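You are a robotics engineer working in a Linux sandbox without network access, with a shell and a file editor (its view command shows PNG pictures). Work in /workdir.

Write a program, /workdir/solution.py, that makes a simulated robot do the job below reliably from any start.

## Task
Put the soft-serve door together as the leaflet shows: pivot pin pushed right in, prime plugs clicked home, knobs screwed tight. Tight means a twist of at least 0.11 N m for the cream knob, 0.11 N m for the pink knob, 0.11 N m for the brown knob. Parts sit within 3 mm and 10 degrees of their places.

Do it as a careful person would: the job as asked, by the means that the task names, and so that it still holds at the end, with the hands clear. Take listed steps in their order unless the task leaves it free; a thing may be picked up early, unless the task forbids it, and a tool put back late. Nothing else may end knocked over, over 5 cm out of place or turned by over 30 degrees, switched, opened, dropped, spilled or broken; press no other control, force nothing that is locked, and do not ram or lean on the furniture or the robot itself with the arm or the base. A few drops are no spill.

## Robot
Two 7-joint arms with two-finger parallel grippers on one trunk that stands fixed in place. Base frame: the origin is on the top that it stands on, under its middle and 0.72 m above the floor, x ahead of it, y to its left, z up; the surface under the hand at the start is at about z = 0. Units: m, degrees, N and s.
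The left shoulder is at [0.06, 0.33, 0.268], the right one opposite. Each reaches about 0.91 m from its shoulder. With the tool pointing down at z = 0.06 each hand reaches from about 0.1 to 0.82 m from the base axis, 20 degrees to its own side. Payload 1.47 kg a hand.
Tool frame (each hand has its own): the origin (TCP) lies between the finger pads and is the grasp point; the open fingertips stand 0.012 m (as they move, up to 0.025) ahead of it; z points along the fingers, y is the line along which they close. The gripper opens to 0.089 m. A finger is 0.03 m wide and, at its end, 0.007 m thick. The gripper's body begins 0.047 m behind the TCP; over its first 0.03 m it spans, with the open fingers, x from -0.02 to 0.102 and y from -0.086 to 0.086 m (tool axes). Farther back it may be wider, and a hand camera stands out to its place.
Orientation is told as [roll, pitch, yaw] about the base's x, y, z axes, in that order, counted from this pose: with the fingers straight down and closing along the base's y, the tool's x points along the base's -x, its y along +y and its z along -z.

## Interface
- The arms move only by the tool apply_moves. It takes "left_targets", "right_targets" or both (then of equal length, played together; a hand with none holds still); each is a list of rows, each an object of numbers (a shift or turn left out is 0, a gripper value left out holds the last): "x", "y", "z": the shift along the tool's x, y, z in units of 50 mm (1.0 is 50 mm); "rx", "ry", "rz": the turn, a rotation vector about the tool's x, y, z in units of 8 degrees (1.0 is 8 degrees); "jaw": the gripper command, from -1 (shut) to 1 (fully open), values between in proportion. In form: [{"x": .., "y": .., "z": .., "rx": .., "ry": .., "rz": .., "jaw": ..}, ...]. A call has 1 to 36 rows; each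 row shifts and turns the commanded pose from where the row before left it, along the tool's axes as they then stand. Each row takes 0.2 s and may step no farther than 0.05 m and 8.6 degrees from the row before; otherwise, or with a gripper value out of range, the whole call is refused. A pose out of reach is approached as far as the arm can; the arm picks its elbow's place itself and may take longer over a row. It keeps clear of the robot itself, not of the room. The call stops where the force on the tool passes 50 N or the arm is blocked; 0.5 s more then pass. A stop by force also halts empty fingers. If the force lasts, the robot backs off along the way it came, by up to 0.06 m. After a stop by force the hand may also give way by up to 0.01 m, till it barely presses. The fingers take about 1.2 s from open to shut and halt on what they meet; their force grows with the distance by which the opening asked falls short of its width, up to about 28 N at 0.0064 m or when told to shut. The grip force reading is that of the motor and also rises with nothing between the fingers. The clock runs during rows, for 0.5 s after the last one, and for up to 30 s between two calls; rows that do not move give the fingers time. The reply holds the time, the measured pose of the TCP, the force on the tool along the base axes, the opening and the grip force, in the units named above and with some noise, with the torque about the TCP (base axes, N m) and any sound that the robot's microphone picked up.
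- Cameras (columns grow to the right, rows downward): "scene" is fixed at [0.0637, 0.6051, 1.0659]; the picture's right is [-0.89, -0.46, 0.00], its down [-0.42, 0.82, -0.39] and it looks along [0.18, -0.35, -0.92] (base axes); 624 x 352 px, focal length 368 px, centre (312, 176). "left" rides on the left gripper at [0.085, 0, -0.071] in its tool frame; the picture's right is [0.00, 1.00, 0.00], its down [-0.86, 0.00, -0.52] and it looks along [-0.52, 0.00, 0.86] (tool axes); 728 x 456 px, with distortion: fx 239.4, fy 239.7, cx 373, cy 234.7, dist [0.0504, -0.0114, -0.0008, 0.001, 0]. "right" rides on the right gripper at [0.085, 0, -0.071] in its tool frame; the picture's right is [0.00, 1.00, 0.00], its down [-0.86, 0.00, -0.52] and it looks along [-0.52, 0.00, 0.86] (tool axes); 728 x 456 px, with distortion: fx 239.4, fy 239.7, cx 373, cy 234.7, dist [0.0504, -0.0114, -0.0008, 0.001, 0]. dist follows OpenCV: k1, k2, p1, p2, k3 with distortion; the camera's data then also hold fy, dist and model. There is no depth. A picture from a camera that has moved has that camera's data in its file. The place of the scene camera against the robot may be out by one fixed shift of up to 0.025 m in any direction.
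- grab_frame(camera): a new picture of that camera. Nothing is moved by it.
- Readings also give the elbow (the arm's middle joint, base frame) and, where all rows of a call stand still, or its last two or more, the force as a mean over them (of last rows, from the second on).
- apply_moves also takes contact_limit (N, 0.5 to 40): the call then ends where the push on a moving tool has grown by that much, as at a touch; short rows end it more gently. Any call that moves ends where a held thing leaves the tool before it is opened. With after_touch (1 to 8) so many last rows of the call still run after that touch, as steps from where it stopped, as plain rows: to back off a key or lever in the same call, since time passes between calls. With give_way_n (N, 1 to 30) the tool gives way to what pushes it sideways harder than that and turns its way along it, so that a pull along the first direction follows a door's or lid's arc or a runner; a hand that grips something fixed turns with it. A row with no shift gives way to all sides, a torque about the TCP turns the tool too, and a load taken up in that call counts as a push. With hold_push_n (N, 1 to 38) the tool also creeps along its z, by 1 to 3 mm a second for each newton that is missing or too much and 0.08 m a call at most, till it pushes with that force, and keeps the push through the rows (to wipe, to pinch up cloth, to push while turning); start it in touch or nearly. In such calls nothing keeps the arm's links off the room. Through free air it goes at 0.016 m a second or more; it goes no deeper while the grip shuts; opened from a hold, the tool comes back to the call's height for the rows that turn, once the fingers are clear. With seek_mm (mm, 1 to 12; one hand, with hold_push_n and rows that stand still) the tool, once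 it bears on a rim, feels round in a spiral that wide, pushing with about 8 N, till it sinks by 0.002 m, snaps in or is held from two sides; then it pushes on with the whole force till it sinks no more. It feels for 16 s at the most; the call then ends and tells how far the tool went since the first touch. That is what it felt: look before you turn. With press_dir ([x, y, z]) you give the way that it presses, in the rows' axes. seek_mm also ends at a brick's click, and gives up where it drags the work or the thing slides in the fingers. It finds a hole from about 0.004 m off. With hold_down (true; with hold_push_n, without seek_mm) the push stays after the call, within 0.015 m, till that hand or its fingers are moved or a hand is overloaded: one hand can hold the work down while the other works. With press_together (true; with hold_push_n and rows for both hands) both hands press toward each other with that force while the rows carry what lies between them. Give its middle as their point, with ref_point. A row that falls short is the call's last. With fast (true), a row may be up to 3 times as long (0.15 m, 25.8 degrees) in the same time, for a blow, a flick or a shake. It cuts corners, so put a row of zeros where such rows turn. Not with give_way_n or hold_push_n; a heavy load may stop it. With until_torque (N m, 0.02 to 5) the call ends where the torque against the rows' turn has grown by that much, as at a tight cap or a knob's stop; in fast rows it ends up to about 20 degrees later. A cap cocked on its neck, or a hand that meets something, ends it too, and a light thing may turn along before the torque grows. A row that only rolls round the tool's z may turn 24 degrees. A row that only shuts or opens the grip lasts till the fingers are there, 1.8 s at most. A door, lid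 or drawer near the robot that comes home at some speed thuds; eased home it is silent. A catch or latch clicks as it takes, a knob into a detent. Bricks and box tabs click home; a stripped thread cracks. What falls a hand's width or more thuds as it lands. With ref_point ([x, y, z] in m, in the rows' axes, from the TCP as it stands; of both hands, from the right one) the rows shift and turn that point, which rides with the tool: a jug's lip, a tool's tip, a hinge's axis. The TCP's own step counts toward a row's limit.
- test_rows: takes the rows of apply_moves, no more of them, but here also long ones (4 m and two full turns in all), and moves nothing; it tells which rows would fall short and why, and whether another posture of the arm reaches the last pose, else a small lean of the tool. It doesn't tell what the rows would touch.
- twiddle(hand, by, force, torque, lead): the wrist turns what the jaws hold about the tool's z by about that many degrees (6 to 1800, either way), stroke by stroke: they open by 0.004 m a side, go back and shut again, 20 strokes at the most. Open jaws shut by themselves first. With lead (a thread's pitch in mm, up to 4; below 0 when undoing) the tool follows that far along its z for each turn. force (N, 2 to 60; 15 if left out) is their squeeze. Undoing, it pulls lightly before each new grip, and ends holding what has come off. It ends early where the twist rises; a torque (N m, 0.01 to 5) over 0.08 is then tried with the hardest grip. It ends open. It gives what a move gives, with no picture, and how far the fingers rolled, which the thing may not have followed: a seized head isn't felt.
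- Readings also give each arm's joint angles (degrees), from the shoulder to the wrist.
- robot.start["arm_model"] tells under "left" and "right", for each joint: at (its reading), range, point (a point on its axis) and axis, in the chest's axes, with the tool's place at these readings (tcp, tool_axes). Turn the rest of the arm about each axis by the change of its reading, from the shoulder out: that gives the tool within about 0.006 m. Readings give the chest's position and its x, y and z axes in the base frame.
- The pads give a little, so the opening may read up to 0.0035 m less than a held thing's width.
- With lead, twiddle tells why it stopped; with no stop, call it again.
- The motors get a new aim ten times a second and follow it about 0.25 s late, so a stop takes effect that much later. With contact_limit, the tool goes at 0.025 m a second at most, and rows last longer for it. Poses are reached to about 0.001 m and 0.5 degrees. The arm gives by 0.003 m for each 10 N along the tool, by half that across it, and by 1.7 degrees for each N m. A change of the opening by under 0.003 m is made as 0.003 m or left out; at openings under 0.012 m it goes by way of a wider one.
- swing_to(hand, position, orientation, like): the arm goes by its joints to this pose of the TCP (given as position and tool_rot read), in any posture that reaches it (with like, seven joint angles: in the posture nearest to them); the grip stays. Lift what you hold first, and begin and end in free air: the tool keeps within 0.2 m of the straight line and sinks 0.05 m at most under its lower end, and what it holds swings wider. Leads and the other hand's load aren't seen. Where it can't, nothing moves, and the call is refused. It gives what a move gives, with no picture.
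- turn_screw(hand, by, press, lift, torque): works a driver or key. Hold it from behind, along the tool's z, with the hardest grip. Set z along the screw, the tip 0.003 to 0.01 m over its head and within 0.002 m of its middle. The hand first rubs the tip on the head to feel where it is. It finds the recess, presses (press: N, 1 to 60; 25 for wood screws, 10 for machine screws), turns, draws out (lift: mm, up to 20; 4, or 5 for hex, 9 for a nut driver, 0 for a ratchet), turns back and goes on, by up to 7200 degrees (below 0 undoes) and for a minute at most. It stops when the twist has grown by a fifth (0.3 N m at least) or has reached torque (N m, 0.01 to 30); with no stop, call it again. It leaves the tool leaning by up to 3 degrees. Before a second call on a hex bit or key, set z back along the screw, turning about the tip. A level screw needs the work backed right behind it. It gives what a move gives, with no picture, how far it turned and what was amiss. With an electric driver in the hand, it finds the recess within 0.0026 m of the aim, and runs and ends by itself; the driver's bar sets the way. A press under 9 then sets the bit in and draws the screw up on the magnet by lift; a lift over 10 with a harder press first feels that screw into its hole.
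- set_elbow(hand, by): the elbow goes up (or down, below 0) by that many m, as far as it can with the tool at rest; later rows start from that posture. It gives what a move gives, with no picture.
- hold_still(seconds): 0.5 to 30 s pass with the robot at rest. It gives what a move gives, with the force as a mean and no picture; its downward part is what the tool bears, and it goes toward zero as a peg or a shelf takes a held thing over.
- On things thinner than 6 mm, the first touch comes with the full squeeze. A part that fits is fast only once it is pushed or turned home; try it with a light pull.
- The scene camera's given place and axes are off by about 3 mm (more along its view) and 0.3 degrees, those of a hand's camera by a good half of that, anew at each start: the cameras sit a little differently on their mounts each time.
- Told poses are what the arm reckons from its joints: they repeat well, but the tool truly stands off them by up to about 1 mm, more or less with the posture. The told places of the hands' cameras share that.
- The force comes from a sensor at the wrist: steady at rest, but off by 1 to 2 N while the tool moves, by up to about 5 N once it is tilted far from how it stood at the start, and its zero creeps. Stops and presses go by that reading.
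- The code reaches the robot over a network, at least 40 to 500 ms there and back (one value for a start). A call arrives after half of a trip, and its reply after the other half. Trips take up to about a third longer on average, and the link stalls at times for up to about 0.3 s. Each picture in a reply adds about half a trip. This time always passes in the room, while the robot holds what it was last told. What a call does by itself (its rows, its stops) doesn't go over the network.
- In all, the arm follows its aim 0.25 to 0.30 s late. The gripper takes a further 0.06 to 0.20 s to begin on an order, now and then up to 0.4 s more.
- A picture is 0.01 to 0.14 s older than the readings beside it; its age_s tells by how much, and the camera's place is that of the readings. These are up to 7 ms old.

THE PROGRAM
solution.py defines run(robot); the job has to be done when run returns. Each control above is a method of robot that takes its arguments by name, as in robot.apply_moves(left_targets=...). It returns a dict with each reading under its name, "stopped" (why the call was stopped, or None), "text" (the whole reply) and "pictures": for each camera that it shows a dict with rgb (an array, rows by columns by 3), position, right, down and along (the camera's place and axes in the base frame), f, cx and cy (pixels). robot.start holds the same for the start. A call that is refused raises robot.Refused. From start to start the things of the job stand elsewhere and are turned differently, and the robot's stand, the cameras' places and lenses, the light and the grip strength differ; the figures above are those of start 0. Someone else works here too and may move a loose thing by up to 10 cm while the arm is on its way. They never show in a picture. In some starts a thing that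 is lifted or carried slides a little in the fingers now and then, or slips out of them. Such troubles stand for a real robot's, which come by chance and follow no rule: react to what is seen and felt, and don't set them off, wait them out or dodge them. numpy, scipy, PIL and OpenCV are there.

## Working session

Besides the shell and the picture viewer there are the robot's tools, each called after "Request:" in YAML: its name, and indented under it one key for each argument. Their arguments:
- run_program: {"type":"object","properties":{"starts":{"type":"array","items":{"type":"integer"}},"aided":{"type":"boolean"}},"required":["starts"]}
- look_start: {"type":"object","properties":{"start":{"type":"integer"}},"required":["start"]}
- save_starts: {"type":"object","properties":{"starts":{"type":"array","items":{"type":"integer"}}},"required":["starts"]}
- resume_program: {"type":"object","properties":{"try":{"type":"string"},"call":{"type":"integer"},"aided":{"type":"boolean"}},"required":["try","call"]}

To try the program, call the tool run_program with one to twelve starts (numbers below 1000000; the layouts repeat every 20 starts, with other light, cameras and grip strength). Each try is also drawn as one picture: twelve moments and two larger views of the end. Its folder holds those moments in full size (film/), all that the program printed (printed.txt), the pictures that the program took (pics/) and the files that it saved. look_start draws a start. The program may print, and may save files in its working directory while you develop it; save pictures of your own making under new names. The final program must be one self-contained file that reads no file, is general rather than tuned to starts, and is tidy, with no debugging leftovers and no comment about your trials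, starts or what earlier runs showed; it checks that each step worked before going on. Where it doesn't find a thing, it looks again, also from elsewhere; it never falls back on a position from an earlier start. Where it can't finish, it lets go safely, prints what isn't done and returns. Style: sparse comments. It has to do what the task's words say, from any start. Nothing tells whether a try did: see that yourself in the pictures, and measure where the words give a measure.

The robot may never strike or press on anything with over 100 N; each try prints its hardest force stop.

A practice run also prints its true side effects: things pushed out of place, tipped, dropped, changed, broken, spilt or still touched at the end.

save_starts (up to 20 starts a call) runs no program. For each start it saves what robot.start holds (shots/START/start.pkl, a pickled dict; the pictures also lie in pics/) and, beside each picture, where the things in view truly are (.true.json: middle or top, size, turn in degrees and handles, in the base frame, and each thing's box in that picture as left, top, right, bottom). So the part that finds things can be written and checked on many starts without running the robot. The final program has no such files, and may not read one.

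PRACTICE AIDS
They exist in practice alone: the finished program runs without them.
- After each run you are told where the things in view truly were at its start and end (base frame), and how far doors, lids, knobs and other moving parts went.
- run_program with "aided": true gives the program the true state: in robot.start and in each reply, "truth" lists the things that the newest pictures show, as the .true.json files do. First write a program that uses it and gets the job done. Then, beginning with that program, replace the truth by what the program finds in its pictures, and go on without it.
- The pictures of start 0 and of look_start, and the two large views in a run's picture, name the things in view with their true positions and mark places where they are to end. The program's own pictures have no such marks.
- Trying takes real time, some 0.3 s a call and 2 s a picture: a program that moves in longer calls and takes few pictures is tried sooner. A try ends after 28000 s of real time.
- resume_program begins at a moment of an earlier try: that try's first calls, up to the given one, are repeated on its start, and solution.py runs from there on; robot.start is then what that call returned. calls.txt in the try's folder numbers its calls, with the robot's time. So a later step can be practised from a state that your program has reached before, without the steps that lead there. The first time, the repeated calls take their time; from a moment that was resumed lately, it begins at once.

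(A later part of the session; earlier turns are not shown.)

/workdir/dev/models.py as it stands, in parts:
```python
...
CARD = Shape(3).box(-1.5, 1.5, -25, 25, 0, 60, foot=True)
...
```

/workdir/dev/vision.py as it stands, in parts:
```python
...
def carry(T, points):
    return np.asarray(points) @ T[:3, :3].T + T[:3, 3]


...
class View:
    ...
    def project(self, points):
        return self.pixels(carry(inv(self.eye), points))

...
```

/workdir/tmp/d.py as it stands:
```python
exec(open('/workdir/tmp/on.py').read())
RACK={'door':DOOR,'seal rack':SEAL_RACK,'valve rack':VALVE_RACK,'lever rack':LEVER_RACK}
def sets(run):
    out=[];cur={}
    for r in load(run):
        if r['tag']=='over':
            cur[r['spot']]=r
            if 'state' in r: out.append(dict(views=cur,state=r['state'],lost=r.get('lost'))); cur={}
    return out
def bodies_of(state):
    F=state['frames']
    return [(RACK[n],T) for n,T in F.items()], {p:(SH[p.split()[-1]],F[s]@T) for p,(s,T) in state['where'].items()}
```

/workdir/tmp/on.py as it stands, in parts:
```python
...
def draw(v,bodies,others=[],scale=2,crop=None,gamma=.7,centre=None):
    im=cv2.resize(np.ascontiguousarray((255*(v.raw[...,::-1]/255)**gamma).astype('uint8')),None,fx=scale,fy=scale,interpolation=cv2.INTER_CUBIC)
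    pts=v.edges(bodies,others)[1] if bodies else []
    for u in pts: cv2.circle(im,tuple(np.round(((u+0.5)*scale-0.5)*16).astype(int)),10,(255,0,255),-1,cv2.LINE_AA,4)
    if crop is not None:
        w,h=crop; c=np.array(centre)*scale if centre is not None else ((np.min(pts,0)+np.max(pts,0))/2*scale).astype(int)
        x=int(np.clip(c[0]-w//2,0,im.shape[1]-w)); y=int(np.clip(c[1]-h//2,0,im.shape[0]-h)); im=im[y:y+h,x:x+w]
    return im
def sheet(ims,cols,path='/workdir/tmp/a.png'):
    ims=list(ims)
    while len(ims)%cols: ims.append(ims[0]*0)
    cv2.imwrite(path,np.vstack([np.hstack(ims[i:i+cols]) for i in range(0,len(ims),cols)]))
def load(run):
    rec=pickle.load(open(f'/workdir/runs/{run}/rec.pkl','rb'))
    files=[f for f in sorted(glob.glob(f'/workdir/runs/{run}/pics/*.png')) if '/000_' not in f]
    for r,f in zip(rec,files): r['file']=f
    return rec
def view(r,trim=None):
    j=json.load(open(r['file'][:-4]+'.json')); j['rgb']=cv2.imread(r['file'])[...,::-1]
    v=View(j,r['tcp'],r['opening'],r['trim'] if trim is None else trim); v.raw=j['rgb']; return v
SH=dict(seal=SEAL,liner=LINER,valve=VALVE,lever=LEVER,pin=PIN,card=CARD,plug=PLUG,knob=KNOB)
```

```bash
cd /workdir; cat > tmp/c9.py <<'E'
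exec(open('/workdir/tmp/d.py').read())
ims=[]
for run,ks in (('047_start68',(1,2,3,5,6)),('046_start113',(-1,)),('044_start122',(-2,-1))):
    rec=load(run); idx=[i for i,r in enumerate(rec) if r['tag']=='close' and r.get('share',0)>0.55]
    for k in ks:
        r=rec[idx[k]]; T=r['found']; v=view(rec[idx[k]-1]); sh=SH[r['part'].split()[-1]]
        ims.append(draw(v,[(sh,T)],[],2,(440,400),centre=v.project(carry(T,[(0,0,.03*(sh is CARD))]))[0]))
sheet(ims,4)
E
python3 tmp/c9.py
```

```text
(no output)
```

View /workdir/tmp/a.png

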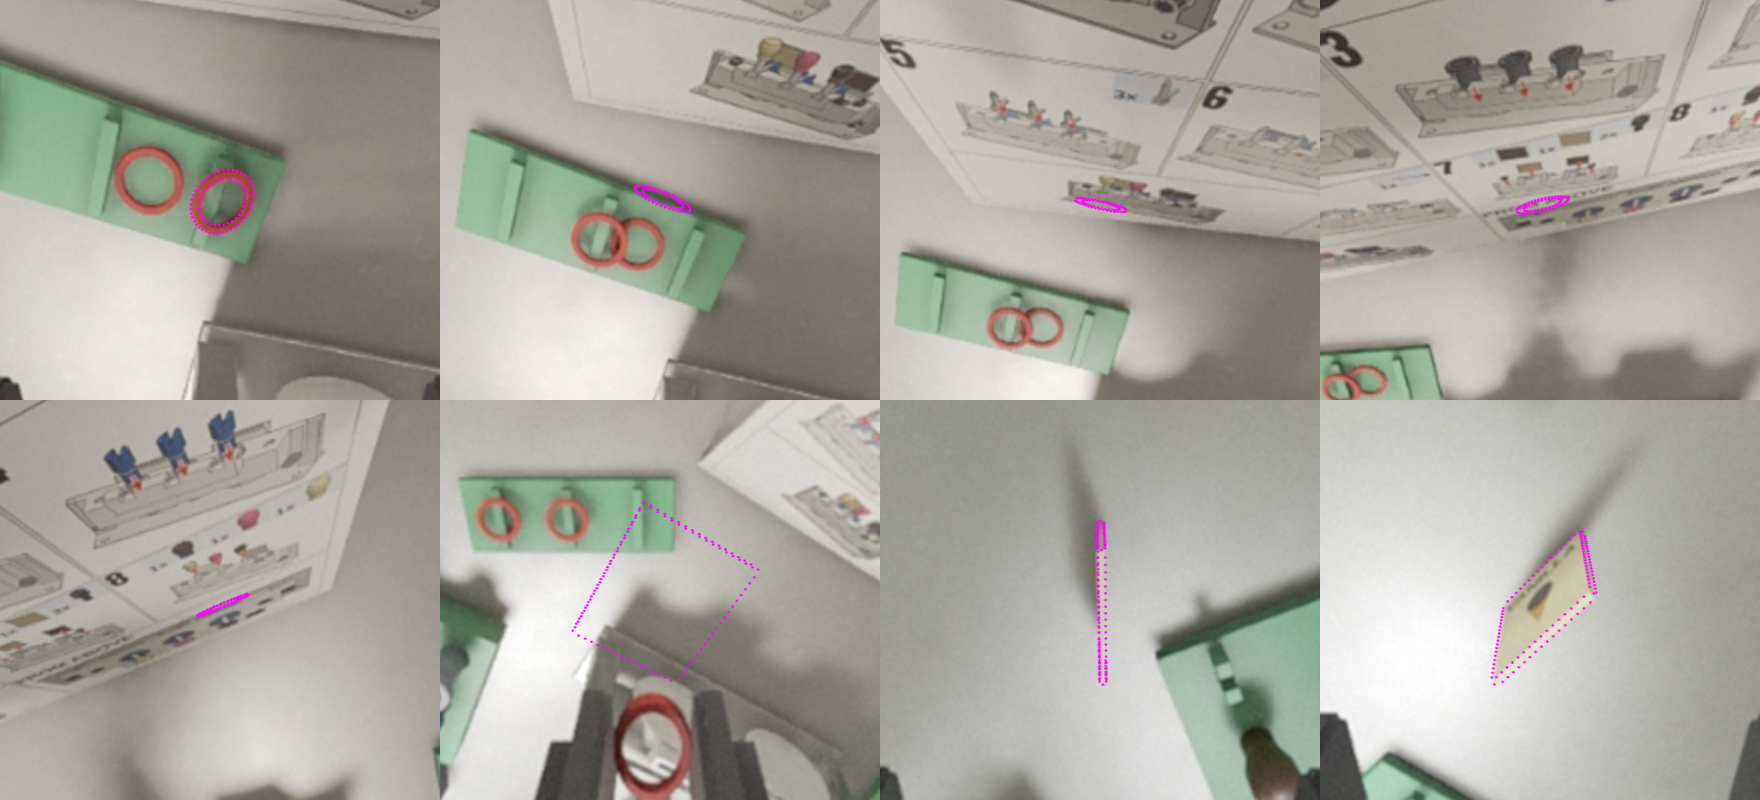

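```bash
cd /workdir && wc -l dev/*.py | tail -40
```

```text
    15 dev/e1.py
    30 dev/e10.py
    20 dev/e11.py
    17 dev/e12.py
    14 dev/e13.py
    23 dev/e14.py
    13 dev/e15.py
    31 dev/e16.py
    56 dev/e17.py
    10 dev/e18.py
    25 dev/e19.py
    14 dev/e2.py
     7 dev/e20.py
    17 dev/e21.py
    21 dev/e22.py
    30 dev/e23.py
    31 dev/e24.py
    34 dev/e25.py
    11 dev/e26.py
    15 dev/e3.py
    23 dev/e4.py
    27 dev/e5.py
    42 dev/e6.py
    13 dev/e7.py
    15 dev/e8.py
    30 dev/e9.py
   140 dev/hand.py
    99 dev/hand0.py
     9 dev/head.py
   730 dev/job.py
   370 dev/job_v1.py
   511 dev/job_v2.py
   707 dev/job_v3.py
    54 dev/kin.py
    39 dev/lib0.py
    58 dev/models.py
   100 dev/search.py
    88 dev/search_v2.py
   413 dev/vision.py
  3969 total
```

```bash
cd /workdir && cat dev/head.py dev/debug.py dev/vision.py dev/models.py
```

```text
"""Puts the soft-serve door together, working from the hand cameras' pictures."""
from contextlib import suppress
from dataclasses import dataclass
from itertools import islice, product

import cv2
import numpy as np
from scipy.spatial.transform import Rotation

import builtins, pickle, sys
np.set_printoptions(precision=1, suppress=True, linewidth=200)
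_log = open('log.txt', 'w'); REC = []; STATE = dict(clock=0, truth=None)
def log(*a):
    builtins.print(f"{STATE['clock']:.0f}", *a, file=_log); _log.flush()
def brief(T):
    return np.r_[T[:3, 3] / MM, Rotation.from_matrix((T @ DOWN)[:3, :3]).as_euler('xyz', degrees=True)]
def flat(T): return np.r_[T[:3, 3] / MM, heading(T)]
def note(h, reply):
    STATE['clock'] = reply['clock']
    extra = [l for l in h.text.split('\n') if not l.startswith(('left_', 'right_', 'clock', 'chest', 'left joints', 'right joints', 'stops so far', 'head pan'))]
    f = sys._getframe(2); names = []
    while f and len(names) < 3: names.append(f.f_code.co_name); f = f.f_back
    log('   ', '<'.join(n for n in names if n != 'play'), brief(h.pose), 'w', round(h.opening, 1), reply[h.side + '_grip_force'], 'F', reply[h.side + '_force'], 'q', np.round(reply[h.side + '_joint angles']).astype(int), ' | '.join(extra).replace('the force on the tool changed by as much as was asked; the commanded pose now lies on the row\'s line, as far along as the tool got', 'CONTACT')[:300])
def seen(h, reply):
    STATE['truth'] = reply.get('truth')
    REC.append(dict(side=h.side, tcp=h.pose[:3, 3].copy(), opening=h.opening, trim=h.trim.copy(), truth=reply.get('truth'), clock=STATE['clock'], tag=None))
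    log('    picture', len(REC) - 1)
def tag(name, **k):
    REC[-1].update(tag=name, **k); pickle.dump(REC, open('rec.pkl', 'wb'))
def truth(word, near):
    c = [t for t in STATE['truth'] or [] if word in t['name']]
    if not c: return None
    t = min(c, key=lambda t: np.linalg.norm(np.array(t['centre']) - near))
    return np.array(t['centre']) * 1000, t['yaw'], t['tilt']
def skip(job, n):
    for part in job.todo[:n]:
        del part.rack.parts[part]; job.door.parts[part] = part.seat
def drop(job, part, grip, seat, rng):
    hand = job.hand
    a = lifted_to(hand.aim, CRUISE); b = lifted_to(job.door.frame @ seat @ grip, CRUISE)
    mode = rng.uniform(); jaw = (part.kind.spread + 6) / 44.4 - 1
    if mode < 0.25:
        hand.move(raised(hand.aim, rng.uniform(0, 120))); rows = hand.rows(a)
    elif mode < 0.88:
        hand.rise(); u = rng.uniform(0, 0.8)
        pa, pb = complex(*(a[:2, 3] - hand.base)), complex(*(b[:2, 3] - hand.base))
        def along(u):
            p = pa * (pb / pa) ** u
            T = a @ nudge(apart(a, b) * u); T[:2, 3] = hand.base + (p.real, p.imag); return T
        hand.swing(along(u)); rows = hand.rows(along(u + 0.3), 30)
    else:
        hand.travel(at(20, rng.uniform(-15, 15)) @ b); rows = hand.rows(raised(hand.aim, -20), 10)
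    rows[0]['jaw'] = jaw
    hand.play(rows); hand.aim = hand.pose
    log('DROP', round(mode, 2))
def state(job):
    return dict(frames={s.name: s.frame for s in (job.door, *job.racks)}, where={p.name: (s.name, T) for s in (job.door, *job.racks) for p, T in s.parts.items()})
def inject(job, rng, which=lambda part: True):
    take, done = job.take, set()
    def bad(part, T):
        hand = job.hand
        if part in done or not which(part) or part.sort == 'seal': return take(part, T)
        done.add(part); grip = inv(T) @ hand.pose; pinch = hand.aim @ at(z=13); s = rng.choice((-1, 1))
        if part.sort == 'pin':
            d = rng.uniform(0, 4), rng.uniform(2, 7) * rng.choice((-1, 1, 1)), rng.choice((0, 0, rng.uniform(-5, 14)))
            goal = pinch @ at(d[2], 0, -d[0]) @ pose(turn=d[1] * Y) @ inv(pinch) @ hand.aim
        elif part.sort in ('lever', 'valve') and rng.uniform() < 0.6:
            d = s * rng.uniform(4, 10); goal = T @ at(yaw=d) @ inv(T) @ hand.aim
        else:
            d = rng.uniform(0.2, 1) * dict(liner=4, valve=9, lever=18, card=22, plug=9, knob=12)[part.sort]
            goal = raised(hand.aim, d)
        log('NOTE inject', np.round(d, 1))
        hand.move(goal, contact_limit=4)
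        take(part, T); job.held = part, grip
        return grip
    job.take = bad
MM = 0.001
X, Y, Z = np.eye(3)


def pose(p=(0, 0, 0), turn=(0, 0, 0)):
    """A 4 x 4 pose from a place (m) and a rotation vector (degrees)."""
    T = np.eye(4)
    T[:3, :3] = Rotation.from_rotvec(np.radians(turn)).as_matrix()
    T[:3, 3] = p
    return T


def at(x=0.0, y=0.0, z=0.0, yaw=0.0):
    """A level pose from millimetres and degrees."""
    return pose(np.array([x, y, z]) * MM, (0, 0, yaw))


def nudge(v):
    """A small pose change: three shifts (mm) and three turns (degrees)."""
    return pose(np.asarray(v[:3]) * MM, v[3:])


def inv(T):
    out = np.eye(4)
    out[:3, :3] = T[:3, :3].T
    out[:3, 3] = -T[:3, :3].T @ T[:3, 3]
    return out


def carry(T, points):
    return np.asarray(points) @ T[:3, :3].T + T[:3, 3]


def apart(A, B):
    """B as seen from A: shifts in mm, turns in degrees."""
    D = inv(A) @ B
    return np.r_[D[:3, 3] / MM, np.degrees(Rotation.from_matrix(D[:3, :3]).as_rotvec())]


def heading(T):
    return np.degrees(np.arctan2(T[1, 0], T[0, 0]))


def slant(T):
    """The angle (degrees) between a pose's z axis and the upright."""
    return np.degrees(np.arccos(np.clip(T[2, 2], -1, 1)))


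def height(T):
    return T[2, 3] / MM


def raised(T, mm):
    return at(z=mm) @ T


def lifted_to(T, z):
    return raised(T, z - height(T))


DOWN = pose(turn=(0, 180, 0))
CRUISE = 330
MOUNT = at(85, 0, -71) @ pose(turn=(0, -31.2, 0)) @ at(yaw=90)


class Shape:
    """Edges to match in pictures, and the solids that hide edges. Given in mm."""

    def __init__(self, spacing=3.0):
        self.spacing = spacing
        self.marks = np.zeros((0, 6))
        self.flanks = np.zeros((0, 5))
        self.boxes = []
        self.drums = []

    def line(self, a, b):
        a, b = np.array(a, float), np.array(b, float)
        n = max(1, int(np.linalg.norm(b - a) / self.spacing))
        points = a + np.outer((np.arange(n) + 1) / (n + 1), b - a)
        self.marks = np.r_[self.marks, np.c_[points, np.tile((b - a) / np.linalg.norm(b - a), (n, 1))]]
        return self

    def loop(self, *corners):
        for a, b in zip(corners, corners[1:] + corners[:1]):
            self.line(a, b)
        return self

    def frame(self, x0, x1, y0, y1, z):
        return self.loop((x0, y0, z), (x1, y0, z), (x1, y1, z), (x0, y1, z))

    def ring(self, centre, r, u=X, v=Y):
        a = np.linspace(0, 2 * np.pi, max(16, 4 * int(2 * r / self.spacing)), endpoint=False)[:, None]
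        self.marks = np.r_[self.marks, np.c_[centre + r * (np.cos(a) * u + np.sin(a) * v), np.cos(a) * v - np.sin(a) * u]]
        return self

    def solid(self, x0, x1, y0, y1, z0, z1):
        self.boxes.append(np.sort([[x0, y0, z0], [x1, y1, z1]], axis=0))
        return self

    def box(self, x0, x1, y0, y1, z0, z1, foot=False):
        for x in (x0, x1):
            for y in (y0, y1):
                self.line((x, y, z0), (x, y, z1))
        for z in (z0, z1) if foot else (z1,):
            self.frame(x0, x1, y0, y1, z)
        return self.solid(x0, x1, y0, y1, z0, z1)

    def lathe(self, *profile, x=0.0, y=0.0):
        """A body of revolution about z, from (radius, height) pairs going upward."""
        for (r0, z0), (r1, z1) in zip(profile, profile[1:]):
            if z1 > z0:
                n = max(1, int(1.5 * np.hypot(r1 - r0, z1 - z0) / self.spacing))
                t = (np.arange(n) + 0.5) / n
                rows = [(x, y, r0 + s * (r1 - r0), z0 + s * (z1 - z0), (r1 - r0) / (z1 - z0)) for s in t]
                self.flanks = np.r_[self.flanks, rows]
                self.drums.append((x, y, min(r0, r1), z0, z1))
        return self

    def edges(self, eye):
        """Edge points and tangents (m) for an eye in the shape's frame, and which of them can show."""
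        x, y, r, z, k = self.flanks.T
        ex, ey, ez = eye / MM
        c = (r + k * (ez - z)) / np.hypot(ex - x, ey - y)
        out, real = [self.marks], [np.ones(len(self.marks), bool)]
        for side in (-1, 1):
            a = np.arctan2(ey - y, ex - x) + side * np.arccos(np.clip(c, -1, 1))
            out.append(np.c_[x + r * np.cos(a), y + r * np.sin(a), z, k * np.cos(a), k * np.sin(a), np.ones(len(z))])
            real.append(np.abs(c) < 0.98)
        out = np.vstack(out)
        return out[:, :3] * MM, out[:, 3:], np.concatenate(real)

    def hides(self, eye, points, grow=-0.25):
        """Which points lie behind this shape's solids, made larger by grow (mm)."""
        o = eye / MM
        d = points / MM - o
        d[np.abs(d) < 1e-9] = 1e-9
        hidden = np.zeros(len(points), bool)
        for lo, hi in self.boxes:
            a, b = (lo - grow - o) / d, (hi + grow - o) / d
            near, far = np.minimum(a, b).max(1), np.maximum(a, b).min(1)
            hidden |= (near < far) & (near < 1) & (far > 0)
        dd = d[:, 0] ** 2 + d[:, 1] ** 2
        for x, y, r, z0, z1 in self.drums:
            mid = -(d[:, :2] @ (o[:2] - (x, y))) / dd
            gap = mid ** 2 - (np.sum((o[:2] - (x, y)) ** 2) - (r + grow) ** 2) / dd
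            half = np.sqrt(np.maximum(gap, 0))
            a, b = (z0 - grow - o[2]) / d[:, 2], (z1 + grow - o[2]) / d[:, 2]
            near, far = np.maximum(mid - half, np.minimum(a, b)), np.minimum(mid + half, np.maximum(a, b))
            hidden |= (gap > 0) & (near < far) & (near < 1) & (far > 0)
        return hidden

    def gaps(self, points, upright=False):
        """How far (mm) each point stays from the solids. The room under upright ones can't be reached and counts as solid."""
        p, gaps, below = points / MM, [np.full(len(points), 99.0)], 999 * upright
        for lo, hi in self.boxes:
            gaps.append(np.linalg.norm(np.maximum(np.maximum(lo - below * Z - p, p - hi), 0), axis=1))
        for x, y, r, z0, z1 in self.drums:
            across, along = np.hypot(p[:, 0] - x, p[:, 1] - y) - r, np.maximum(z0 - below - p[:, 2], p[:, 2] - z1)
            gaps.append(np.hypot(np.maximum(across, 0), np.maximum(along, 0)))
        return np.min(gaps, 0)


def reach_of_tips(opening):
    """How far the fingertips stand ahead of the TCP (mm) at this opening (mm)."""
    return 12 + np.sqrt(55 ** 2 - (opening / 2 - 8.9) ** 2) - 42.04


def hand_shape(opening):
    half, tip = opening / 2, reach_of_tips(opening)
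    shape = Shape().solid(-30, 30, -90, 90, -90, -49)
    for s in (-1, 1):
        shape.solid(-16, 16, s * (half + 0.2), s * (half + 9), tip - 45, tip)
        shape.solid(-14, 14, s * (half + 1), s * (half + 14), tip - 60, tip - 17)
        shape.solid(-20, 20, s * (half + 1), s * 90, -75, tip - 43)
    return shape


def hand_outline(opening):
    """Points (m) on the hand's underside: those of the fingers, and those of the rest."""
    half, tip = opening / 2, reach_of_tips(opening)
    fingers = Shape()
    body = Shape(5).frame(-26, 30, -53, 53, -46).frame(-34, 34, -54, 54, -80).frame(-58, -34, -18, 18, -82).frame(72, 112, -20, 20, -66)
    for z in (-130, -180, -230):
        body.ring((0, 0, z), 48)
    for s in (-1, 1):
        fingers.frame(-15.5, 15.5, s * half, s * (half + 7.5), tip).frame(-15.5, 15.5, s * half, s * (half + 13), tip - 12)
        fingers.frame(-16, 16, s * half, s * (half + 17), tip - 45)
        for x in (-7, 7):
            body.line((x, s * (half + 17), tip - 45), (x, s * (56 + 0.45 * opening), -36 - 0.25 * opening))
    return fingers.marks[:, :3] * MM, body.marks[:, :3] * MM


class View:
    """One picture of a hand camera, with the hand's state when it was taken."""

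    def __init__(self, pic, tcp, opening, trim):
        self.rgb = cv2.GaussianBlur(pic['rgb'].astype(np.float32) / 255, (0, 0), 0.6)
        u, _, vt = np.linalg.svd(np.c_[pic['right'], pic['down'], pic['along']])
        self.tool = pose(tcp)
        self.tool[:3, :3] = u @ vt @ MOUNT[:3, :3].T
        self.eye = self.tool @ MOUNT @ trim
        self.hand = hand_shape(opening), self.tool
        self.focal = np.array([pic['f'], pic.get('fy', pic['f'])])
        self.centre = np.array([pic['cx'], pic['cy']])
        self.dist = np.array(pic.get('dist', np.zeros(5)), float)

    def pixels(self, local):
        """Pixels of points given in the camera's frame."""
        k1, k2, p1, p2, k3 = self.dist
        x, y = np.clip(local[..., :2] / np.maximum(local[..., 2:], 1e-3), -1.9, 1.9).T
        r2 = x * x + y * y
        s = 1 + r2 * (k1 + r2 * (k2 + r2 * k3))
        bent = np.array([x * s + 2 * p1 * x * y + p2 * (r2 + 2 * x * x), y * s + p1 * (r2 + 2 * y * y) + 2 * p2 * x * y])
        return bent.T * self.focal + self.centre

    def project(self, points):
        return self.pixels(carry(inv(self.eye), points))

    def inside(self, uv, margin=6):
        h, w = self.rgb.shape[:2]
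        return (uv[..., 0] > margin) & (uv[..., 0] < w - margin) & (uv[..., 1] > margin) & (uv[..., 1] < h - margin)

    def sample(self, uv, image=None):
        image = self.rgb if image is None else image
        flat = uv.reshape(-1, 2).astype(np.float32)
        pad = np.r_[flat, np.zeros((-len(flat) % 512, 2), np.float32)].reshape(-1, 512, 2)
        out = cv2.remap(image, pad, None, cv2.INTER_LINEAR, borderMode=cv2.BORDER_REPLICATE)
        return out.reshape((-1,) + image.shape[2:])[:len(flat)].reshape(uv.shape[:-1] + image.shape[2:])

    def contrast(self, uv, normal, offsets):
        """Edge strength across each point's normal, at each offset (px)."""
        tangent = normal[:, ::-1] * (1, -1)
        s = np.r_[offsets[0] - 0.5, offsets, offsets[-1] + 0.5]
        grid = uv[:, None, None] + s[:, None, None] * normal[:, None, None] + np.array([[-1.5], [0], [1.5]]) * tangent[:, None, None]
        colour = self.sample(grid).mean(2)
        step = colour[:, 2:] - colour[:, :-2]
        grey = step.mean(2)
        tint = np.linalg.norm(step - grey[..., None], axis=2)
        return np.hypot(grey, 1.5 * tint) / (colour[:, 1:-1].mean(2) + 0.25)

    def rays(self, uv):
        K = np.array([[self.focal[0], 0, self.centre[0]], [0, self.focal[1], self.centre[1]], [0, 0, 1]])
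        flat = cv2.undistortPoints(np.reshape(uv, (-1, 1, 2)).astype(float), K, self.dist)[:, 0]
        return np.c_[flat, np.ones(len(flat))] @ self.eye[:3, :3].T

    def covered(self, points, bodies):
        hidden = np.zeros(len(points), bool)
        for shape, T in bodies + [self.hand]:
            hidden |= shape.hides(carry(inv(T), self.eye[:3, 3]), carry(inv(T), points))
        return hidden

    def clear_pixels(self):
        """A mask of the picture that is 1 where the hand is not in the way."""
        h, w = self.rgb.shape[:2]
        uv = np.stack(np.meshgrid(np.arange(2, w, 4), np.arange(2, h, 4)), -1)
        free = ~self.covered(self.eye[:3, 3] + self.rays(uv), []).reshape(uv.shape[:2])
        return cv2.resize(cv2.erode(free.astype(np.uint8), np.ones((3, 3))), (w, h)).astype(np.float32)

    def edges(self, bodies, others):
        """The bodies' edge points that show here, with their pixels and normals."""
        points, tangents = [], []
        for shape, T in bodies:
            p, t, real = shape.edges(carry(inv(T), self.eye[:3, 3]))
            points.append(carry(T, p[real]))
            tangents.append(t[real] @ T[:3, :3].T)
        points, tangents = np.vstack(points), np.vstack(tangents)
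        uv = self.project(points)
        normal = (self.project(points + tangents * 1e-4) - uv)[:, ::-1] * (1, -1)
        length = np.linalg.norm(normal, axis=1)
        keep = self.inside(uv) & (length > 0.02) & (carry(inv(self.eye), points)[:, 2] > 0.03)
        keep &= ~self.covered(points, bodies + others)
        return points[keep], uv[keep], normal[keep] / length[keep, None]

    def nearest_edges(self, uv, normal, reach):
        """For each point, the offset (px) of the likeliest edge within reach, and its strength from 0 to 1."""
        s = np.arange(-reach - 0.5, reach + 0.51, 0.5)
        g = self.contrast(uv, normal, s)
        peaks = (g[:, 1:-1] >= g[:, :-2]) & (g[:, 1:-1] > g[:, 2:])
        merit = peaks * np.sqrt(g[:, 1:-1]) * np.exp(-0.5 * (s[1:-1] / (0.6 * reach)) ** 2)
        k, i = merit.argmax(1) + 1, np.arange(len(uv))
        a, b, c = g[i, k - 1], g[i, k], g[i, k + 1]
        found = peaks.any(1)
        return found * (s[k] + 0.25 * (a - c) / np.minimum(a - 2 * b + c, -1e-9)), found * np.clip((b - 0.03) / 0.08, 0, 1)

    def hits(self, uv, normal):
        """For each point, how surely an edge runs through it, from 0 to 1."""
        if not len(uv):
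            return np.zeros(0)
        offset, strength = self.nearest_edges(uv, normal, 2)
        return np.minimum(2 * strength, 1) / (1 + (offset / 1.1) ** 4)


def placed(members, frame):
    return [(shape, frame @ T) for shape, T in members]


def support(views, bodies, others=()):
    """The share of the bodies' visible edges that the pictures confirm, and how many points that rests on."""
    hits = [hit for view in views for hit in view.hits(*view.edges(bodies, list(others))[1:])]
    return (np.mean(hits) if hits else 0.0), len(hits)


def held_support(views, shape, T):
    """The share of a held shape's edges that show in all views."""
    _, uv, normal = views[0].edges([(shape, T)], [])
    return np.min([view.hits(uv, normal) for view in views], 0).sum() / (len(uv) + 5)


def scan(views, shape, moved, values, others=()):
    """How well the shape shows at the pose moved(value), for each value, going by the edges that shift with it.

    An edge has to show at the same pixels in all views, as those of a held thing do while the background changes.
    """
    view, scores = views[0], []
    for value in values:
        T = moved(value)
        points, uv, normal = view.edges([(shape, T)], list(others))
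        shift = view.project(carry(moved(value + 1) @ inv(T), points)) - uv
        weight = np.clip(np.abs((shift * normal).sum(1)) / 0.4, 0, 1) ** 2
        scores.append(np.min([v.hits(uv, normal) for v in views], 0) @ weight / (weight.sum() + 1))
    return np.array(scores)


def fit(views, members, frame, sigma, others=(), reaches=(6, 4, 3, 2, 1.5), trim_sigma=(1e-6,) * 6):
    """Moves the frame till its members' edges lie on those in the pictures.

    sigma is how far it may be off, as for nudge. With trim_sigma the camera's seat on its mount is found too.
    """
    start, trim = frame, np.eye(4)
    prior = 1 / np.square(np.r_[sigma, trim_sigma])
    steps = [nudge(0.01 * e) for e in np.eye(6)]
    for reach in reaches:
        rows = [np.zeros((0, 14))]
        for view in views:
            points, uv, normal = view.edges(placed(members, frame), list(others))
            if len(uv):
                own, seen = carry(inv(frame), points), carry(inv(view.eye), points)
                moved = [view.project(carry(frame @ D, own)) for D in steps] + [view.pixels(carry(inv(D), seen)) for D in steps]
                rows.append(np.c_[(((np.array(moved) - uv) * normal).sum(2) / 0.01).T, np.transpose(view.nearest_edges(uv, normal, reach))])
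        rows = np.vstack(rows)
        J, offset, strength = rows[:, :12], rows[:, 12], rows[:, 13]
        step, drift = np.zeros(12), np.r_[apart(start, frame), apart(np.eye(4), trim)]
        for _ in range(8):
            weight = strength / (1 + ((offset - J @ step) / (0.25 * reach)) ** 2)
            step = np.linalg.solve(J.T @ (J * weight[:, None]) + np.diag(prior), J.T @ (weight * offset) - prior * drift)
        frame, trim = frame @ nudge(step[:6]), trim @ nudge(step[6:])
        for view in views:
            view.eye = view.eye @ nudge(step[6:])
    return frame, trim


def greenness(rgb):
    r, g, b = np.moveaxis(rgb, -1, 0)
    return np.clip(((g - np.maximum(r, b)) / (g + 0.04) - 0.06) / 0.1, 0, 1)


def redness(rgb):
    r, g, b = np.moveaxis(rgb, -1, 0)
    return np.clip(((r - np.maximum(g, b)) / (r + 0.04) - 0.2) / 0.15, 0, 1)


def directions(image, weight=1, blur=0.8):
    """An image's edges, as a map for each of eight directions across them, counted from its first axis."""
    dx, dy = np.gradient(image / (cv2.blur(image.mean(2), (5, 5))[..., None] + 0.25), axis=(0, 1))
    tensor = (dx * dx - dy * dy).sum(2) + 2j * (dx * dy).sum(2)
    strength = weight * np.minimum(np.sqrt(np.abs(tensor)) / 0.07, 1)
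    return np.array([cv2.GaussianBlur(np.float32(strength * np.cos(np.angle(tensor) - k * np.pi / 4)), (0, 0), blur) for k in range(8)])


def plan_edges(views, grid, z):
    """The pictures' edges laid on the plane at height z: a map for each of eight directions, and one of greenness."""
    maps, green, count = 0, 0, 0
    points = np.c_[grid.reshape(-1, 2), np.full(grid[..., 0].size, z * MM)]
    for view in views:
        uv = view.project(points).reshape(grid.shape)
        ahead = (carry(inv(view.eye), points)[:, 2] > 0.03).reshape(grid.shape[:2])
        seen = view.inside(uv) * ahead * view.sample(uv, view.clear_pixels())
        top = view.sample(uv)
        maps = maps + seen * directions(top)
        green, count = green + seen * greenness(top), count + seen
    return (maps / np.maximum(count, 1)).astype(np.float32), (green / np.maximum(count, 1)).astype(np.float32)


def locate(views, members, middle, span, yaws, plate=None, cell=2 * MM):
    """The level poses within span of middle at which the members' upper edges match best.

    plate is a green face (x0, x1, y0, y1, z) that has to show there too.
    """
    marks = np.vstack([np.c_[carry(T, s.marks[:, :3] * MM), s.marks[:, 3:] @ T[:3, :3].T] for s, T in members])
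    marks = marks[np.abs(marks[:, 5]) < 0.01]
    marks = marks[::len(marks) // 500 + 1]
    pad = int(np.linalg.norm(marks[:, :2], axis=1).max() / cell) + 2
    nx, ny = (np.array(span) / cell).astype(int)
    grid = middle + cell * np.moveaxis(np.mgrid[-nx - pad:nx + pad + 1, -ny - pad:ny + pad + 1], 0, -1)
    levels = np.round(marks[:, 2] / MM / 2) * 2
    maps = {z: plan_edges(views, grid, z)[0] for z in np.unique(levels)}
    green = plan_edges(views, grid, plate[4])[1] if plate else None

    def window(image, point):
        i, j = np.round(point[:2] / cell).astype(int) + pad
        return image[i:i + 2 * nx + 1, j:j + 2 * ny + 1]

    found = []
    for yaw in yaws:
        turn = at(yaw=yaw)
        across = np.round((np.degrees(np.arctan2(marks[:, 4], marks[:, 3])) + yaw + 90) / 22.5).astype(int) % 8
        score = sum(window(maps[z][k], p) for z, k, p in zip(levels, across, carry(turn, marks[:, :3]))) / len(marks)
        if plate:
            spots = [(x * MM, y * MM, 0) for x in np.linspace(*plate[:2], 9)[1::2] for y in np.linspace(*plate[2:4], 13)[1::2]]
            score *= np.minimum(sum(window(green, p) for p in carry(turn, spots)) / len(spots) / 0.5, 1)
        i, j = np.unravel_index(score.argmax(), score.shape)
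        found.append((score[i, j], pose((*grid[i + pad, j + pad], 0)) @ turn))
    return sorted(found, key=lambda f: -f[0])[:3]


def door_shape():
    s = Shape(4).frame(-21.4, 21.7, -120, 120, 125).solid(-21.4, 21.7, -120, 120, 65, 125)
    for y in (-55, 0, 55):
        s.ring((0, y, 125), 17.6)
    for side in (-1, 1):
        s.ring((2, side * 102, 124.6), 5.05)
        s.box(-46.3, -21.3, side * 8.8, side * 46.2, 138, 158.3).box(-46.3, -21.3, side * 63.8, side * 78, 138, 158.3)
        s.box(35.7, 49.8, side * 24, side * 86, 119, 134).frame(40.9, 44.5, side * 29.6, side * 80.2, 134)
        s.solid(36, 45, side * 124, side * 151, 0, 107)
    return s.solid(-46, -22.3, -78, 78, 112, 138).solid(26, 36, -140, 140, 20, 124).solid(-30, 56, -152, 152, 0, 4)


def seal_rack_shape():
    s = Shape(4).box(-30, 30, -85, 85, 3, 11)
    for y in (-55, 0, 55):
        s.box(-23.5, 23.5, y - 4, y + 4, 11, 19)
    return s


def valve_shape():
    s = Shape(2.5).lathe((9, 2), (9, 53), (12.4, 55), (12.4, 65.5), (12.4, 82)).ring((0, 0, 82), 12.4)
    s.drums.pop()
    for side in (-1, 1):
        y = side * 4.05
        s.loop((-11.7, y, 65.5), (11.7, y, 65.5), (11.7, y, 82), (-11.7, y, 82))
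        s.solid(-9, 9, y, side * 8, 65.5, 82).solid(-5, 5, y, side * 11.5, 65.5, 82)
    s.marks = s.marks[np.abs(s.marks[:, 1]) > 4]
    for z in (2, 10.6, 12.6, 44.5, 46.5):
        s.ring((0, 0, z), 9)
    return s.ring((0, 0, 55), 12.4)


def leaflet_zone():
    """Where the leaflet may stand, in the door's frame."""
    s = Shape()
    for z in range(0, 270, 45):
        s.solid(120 + 0.73 * z, 450, -310, 310, z, z + 45)
    return s


DOOR = door_shape()
LEAFLET_ZONE = leaflet_zone()
SEAL_RACK = seal_rack_shape()
VALVE_RACK = Shape(4).box(-75, 85, -85, 85, 3, 41.6)
LEVER_RACK = Shape(4).box(-70, 140, -90, 90, 3, 15).box(-65, -45, -80, 80, 15, 35)
SEAL = Shape(3).ring((0, 0, 2), 17).ring((0, 0, 2), 12.4)
LINER = (Shape(3).lathe((6.3, 0), (10.2, 15), (11.9, 15), (11.9, 81), (17, 81), (17, 90))
         .ring((0, 0, 90), 17).ring((0, 0, 81), 17).ring((0, 0, 90), 9.3).ring((0, 0, 15), 11.9))
VALVE = valve_shape()
LEVER = (Shape(2).box(-9, 9, -8, 8, 0, 21, foot=True).box(9, 40, -3, 3, 12, 19.5, foot=True)
         .lathe((5.5, 21), (5.5, 60.5), (2.7, 60.5), (2.7, 71)).ring((0, 0, 60.5), 5.4)
         .ring((0, 8, 10.2), 3.1, X, Z).ring((0, -8, 10.2), 3.1, X, Z))
PIN = Shape(3).lathe((2.8, 0), (2.8, 154.5), (8.7, 154.5), (8.7, 173.5)).ring((0, 0, 155.3), 8.7).ring((0, 0, 174), 7.8)
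CARD = Shape(3).box(-1.5, 1.5, -25, 25, 0, 60, foot=True)
PLUG = Shape(2).lathe((4.8, 1), (4.8, 22.6), (9, 22.6), (9, 39)).ring((0, 0, 40), 7.8).ring((0, 0, 22.6), 9).ring((0, 0, 1), 4.8)
KNOB = Shape(2.5).lathe((9, 0), (9, 12), (11.2, 21), (12.6, 29), (12.6, 41), (10.8, 45), (7.2, 47.5)).ring((0, 0, 0), 9)
```

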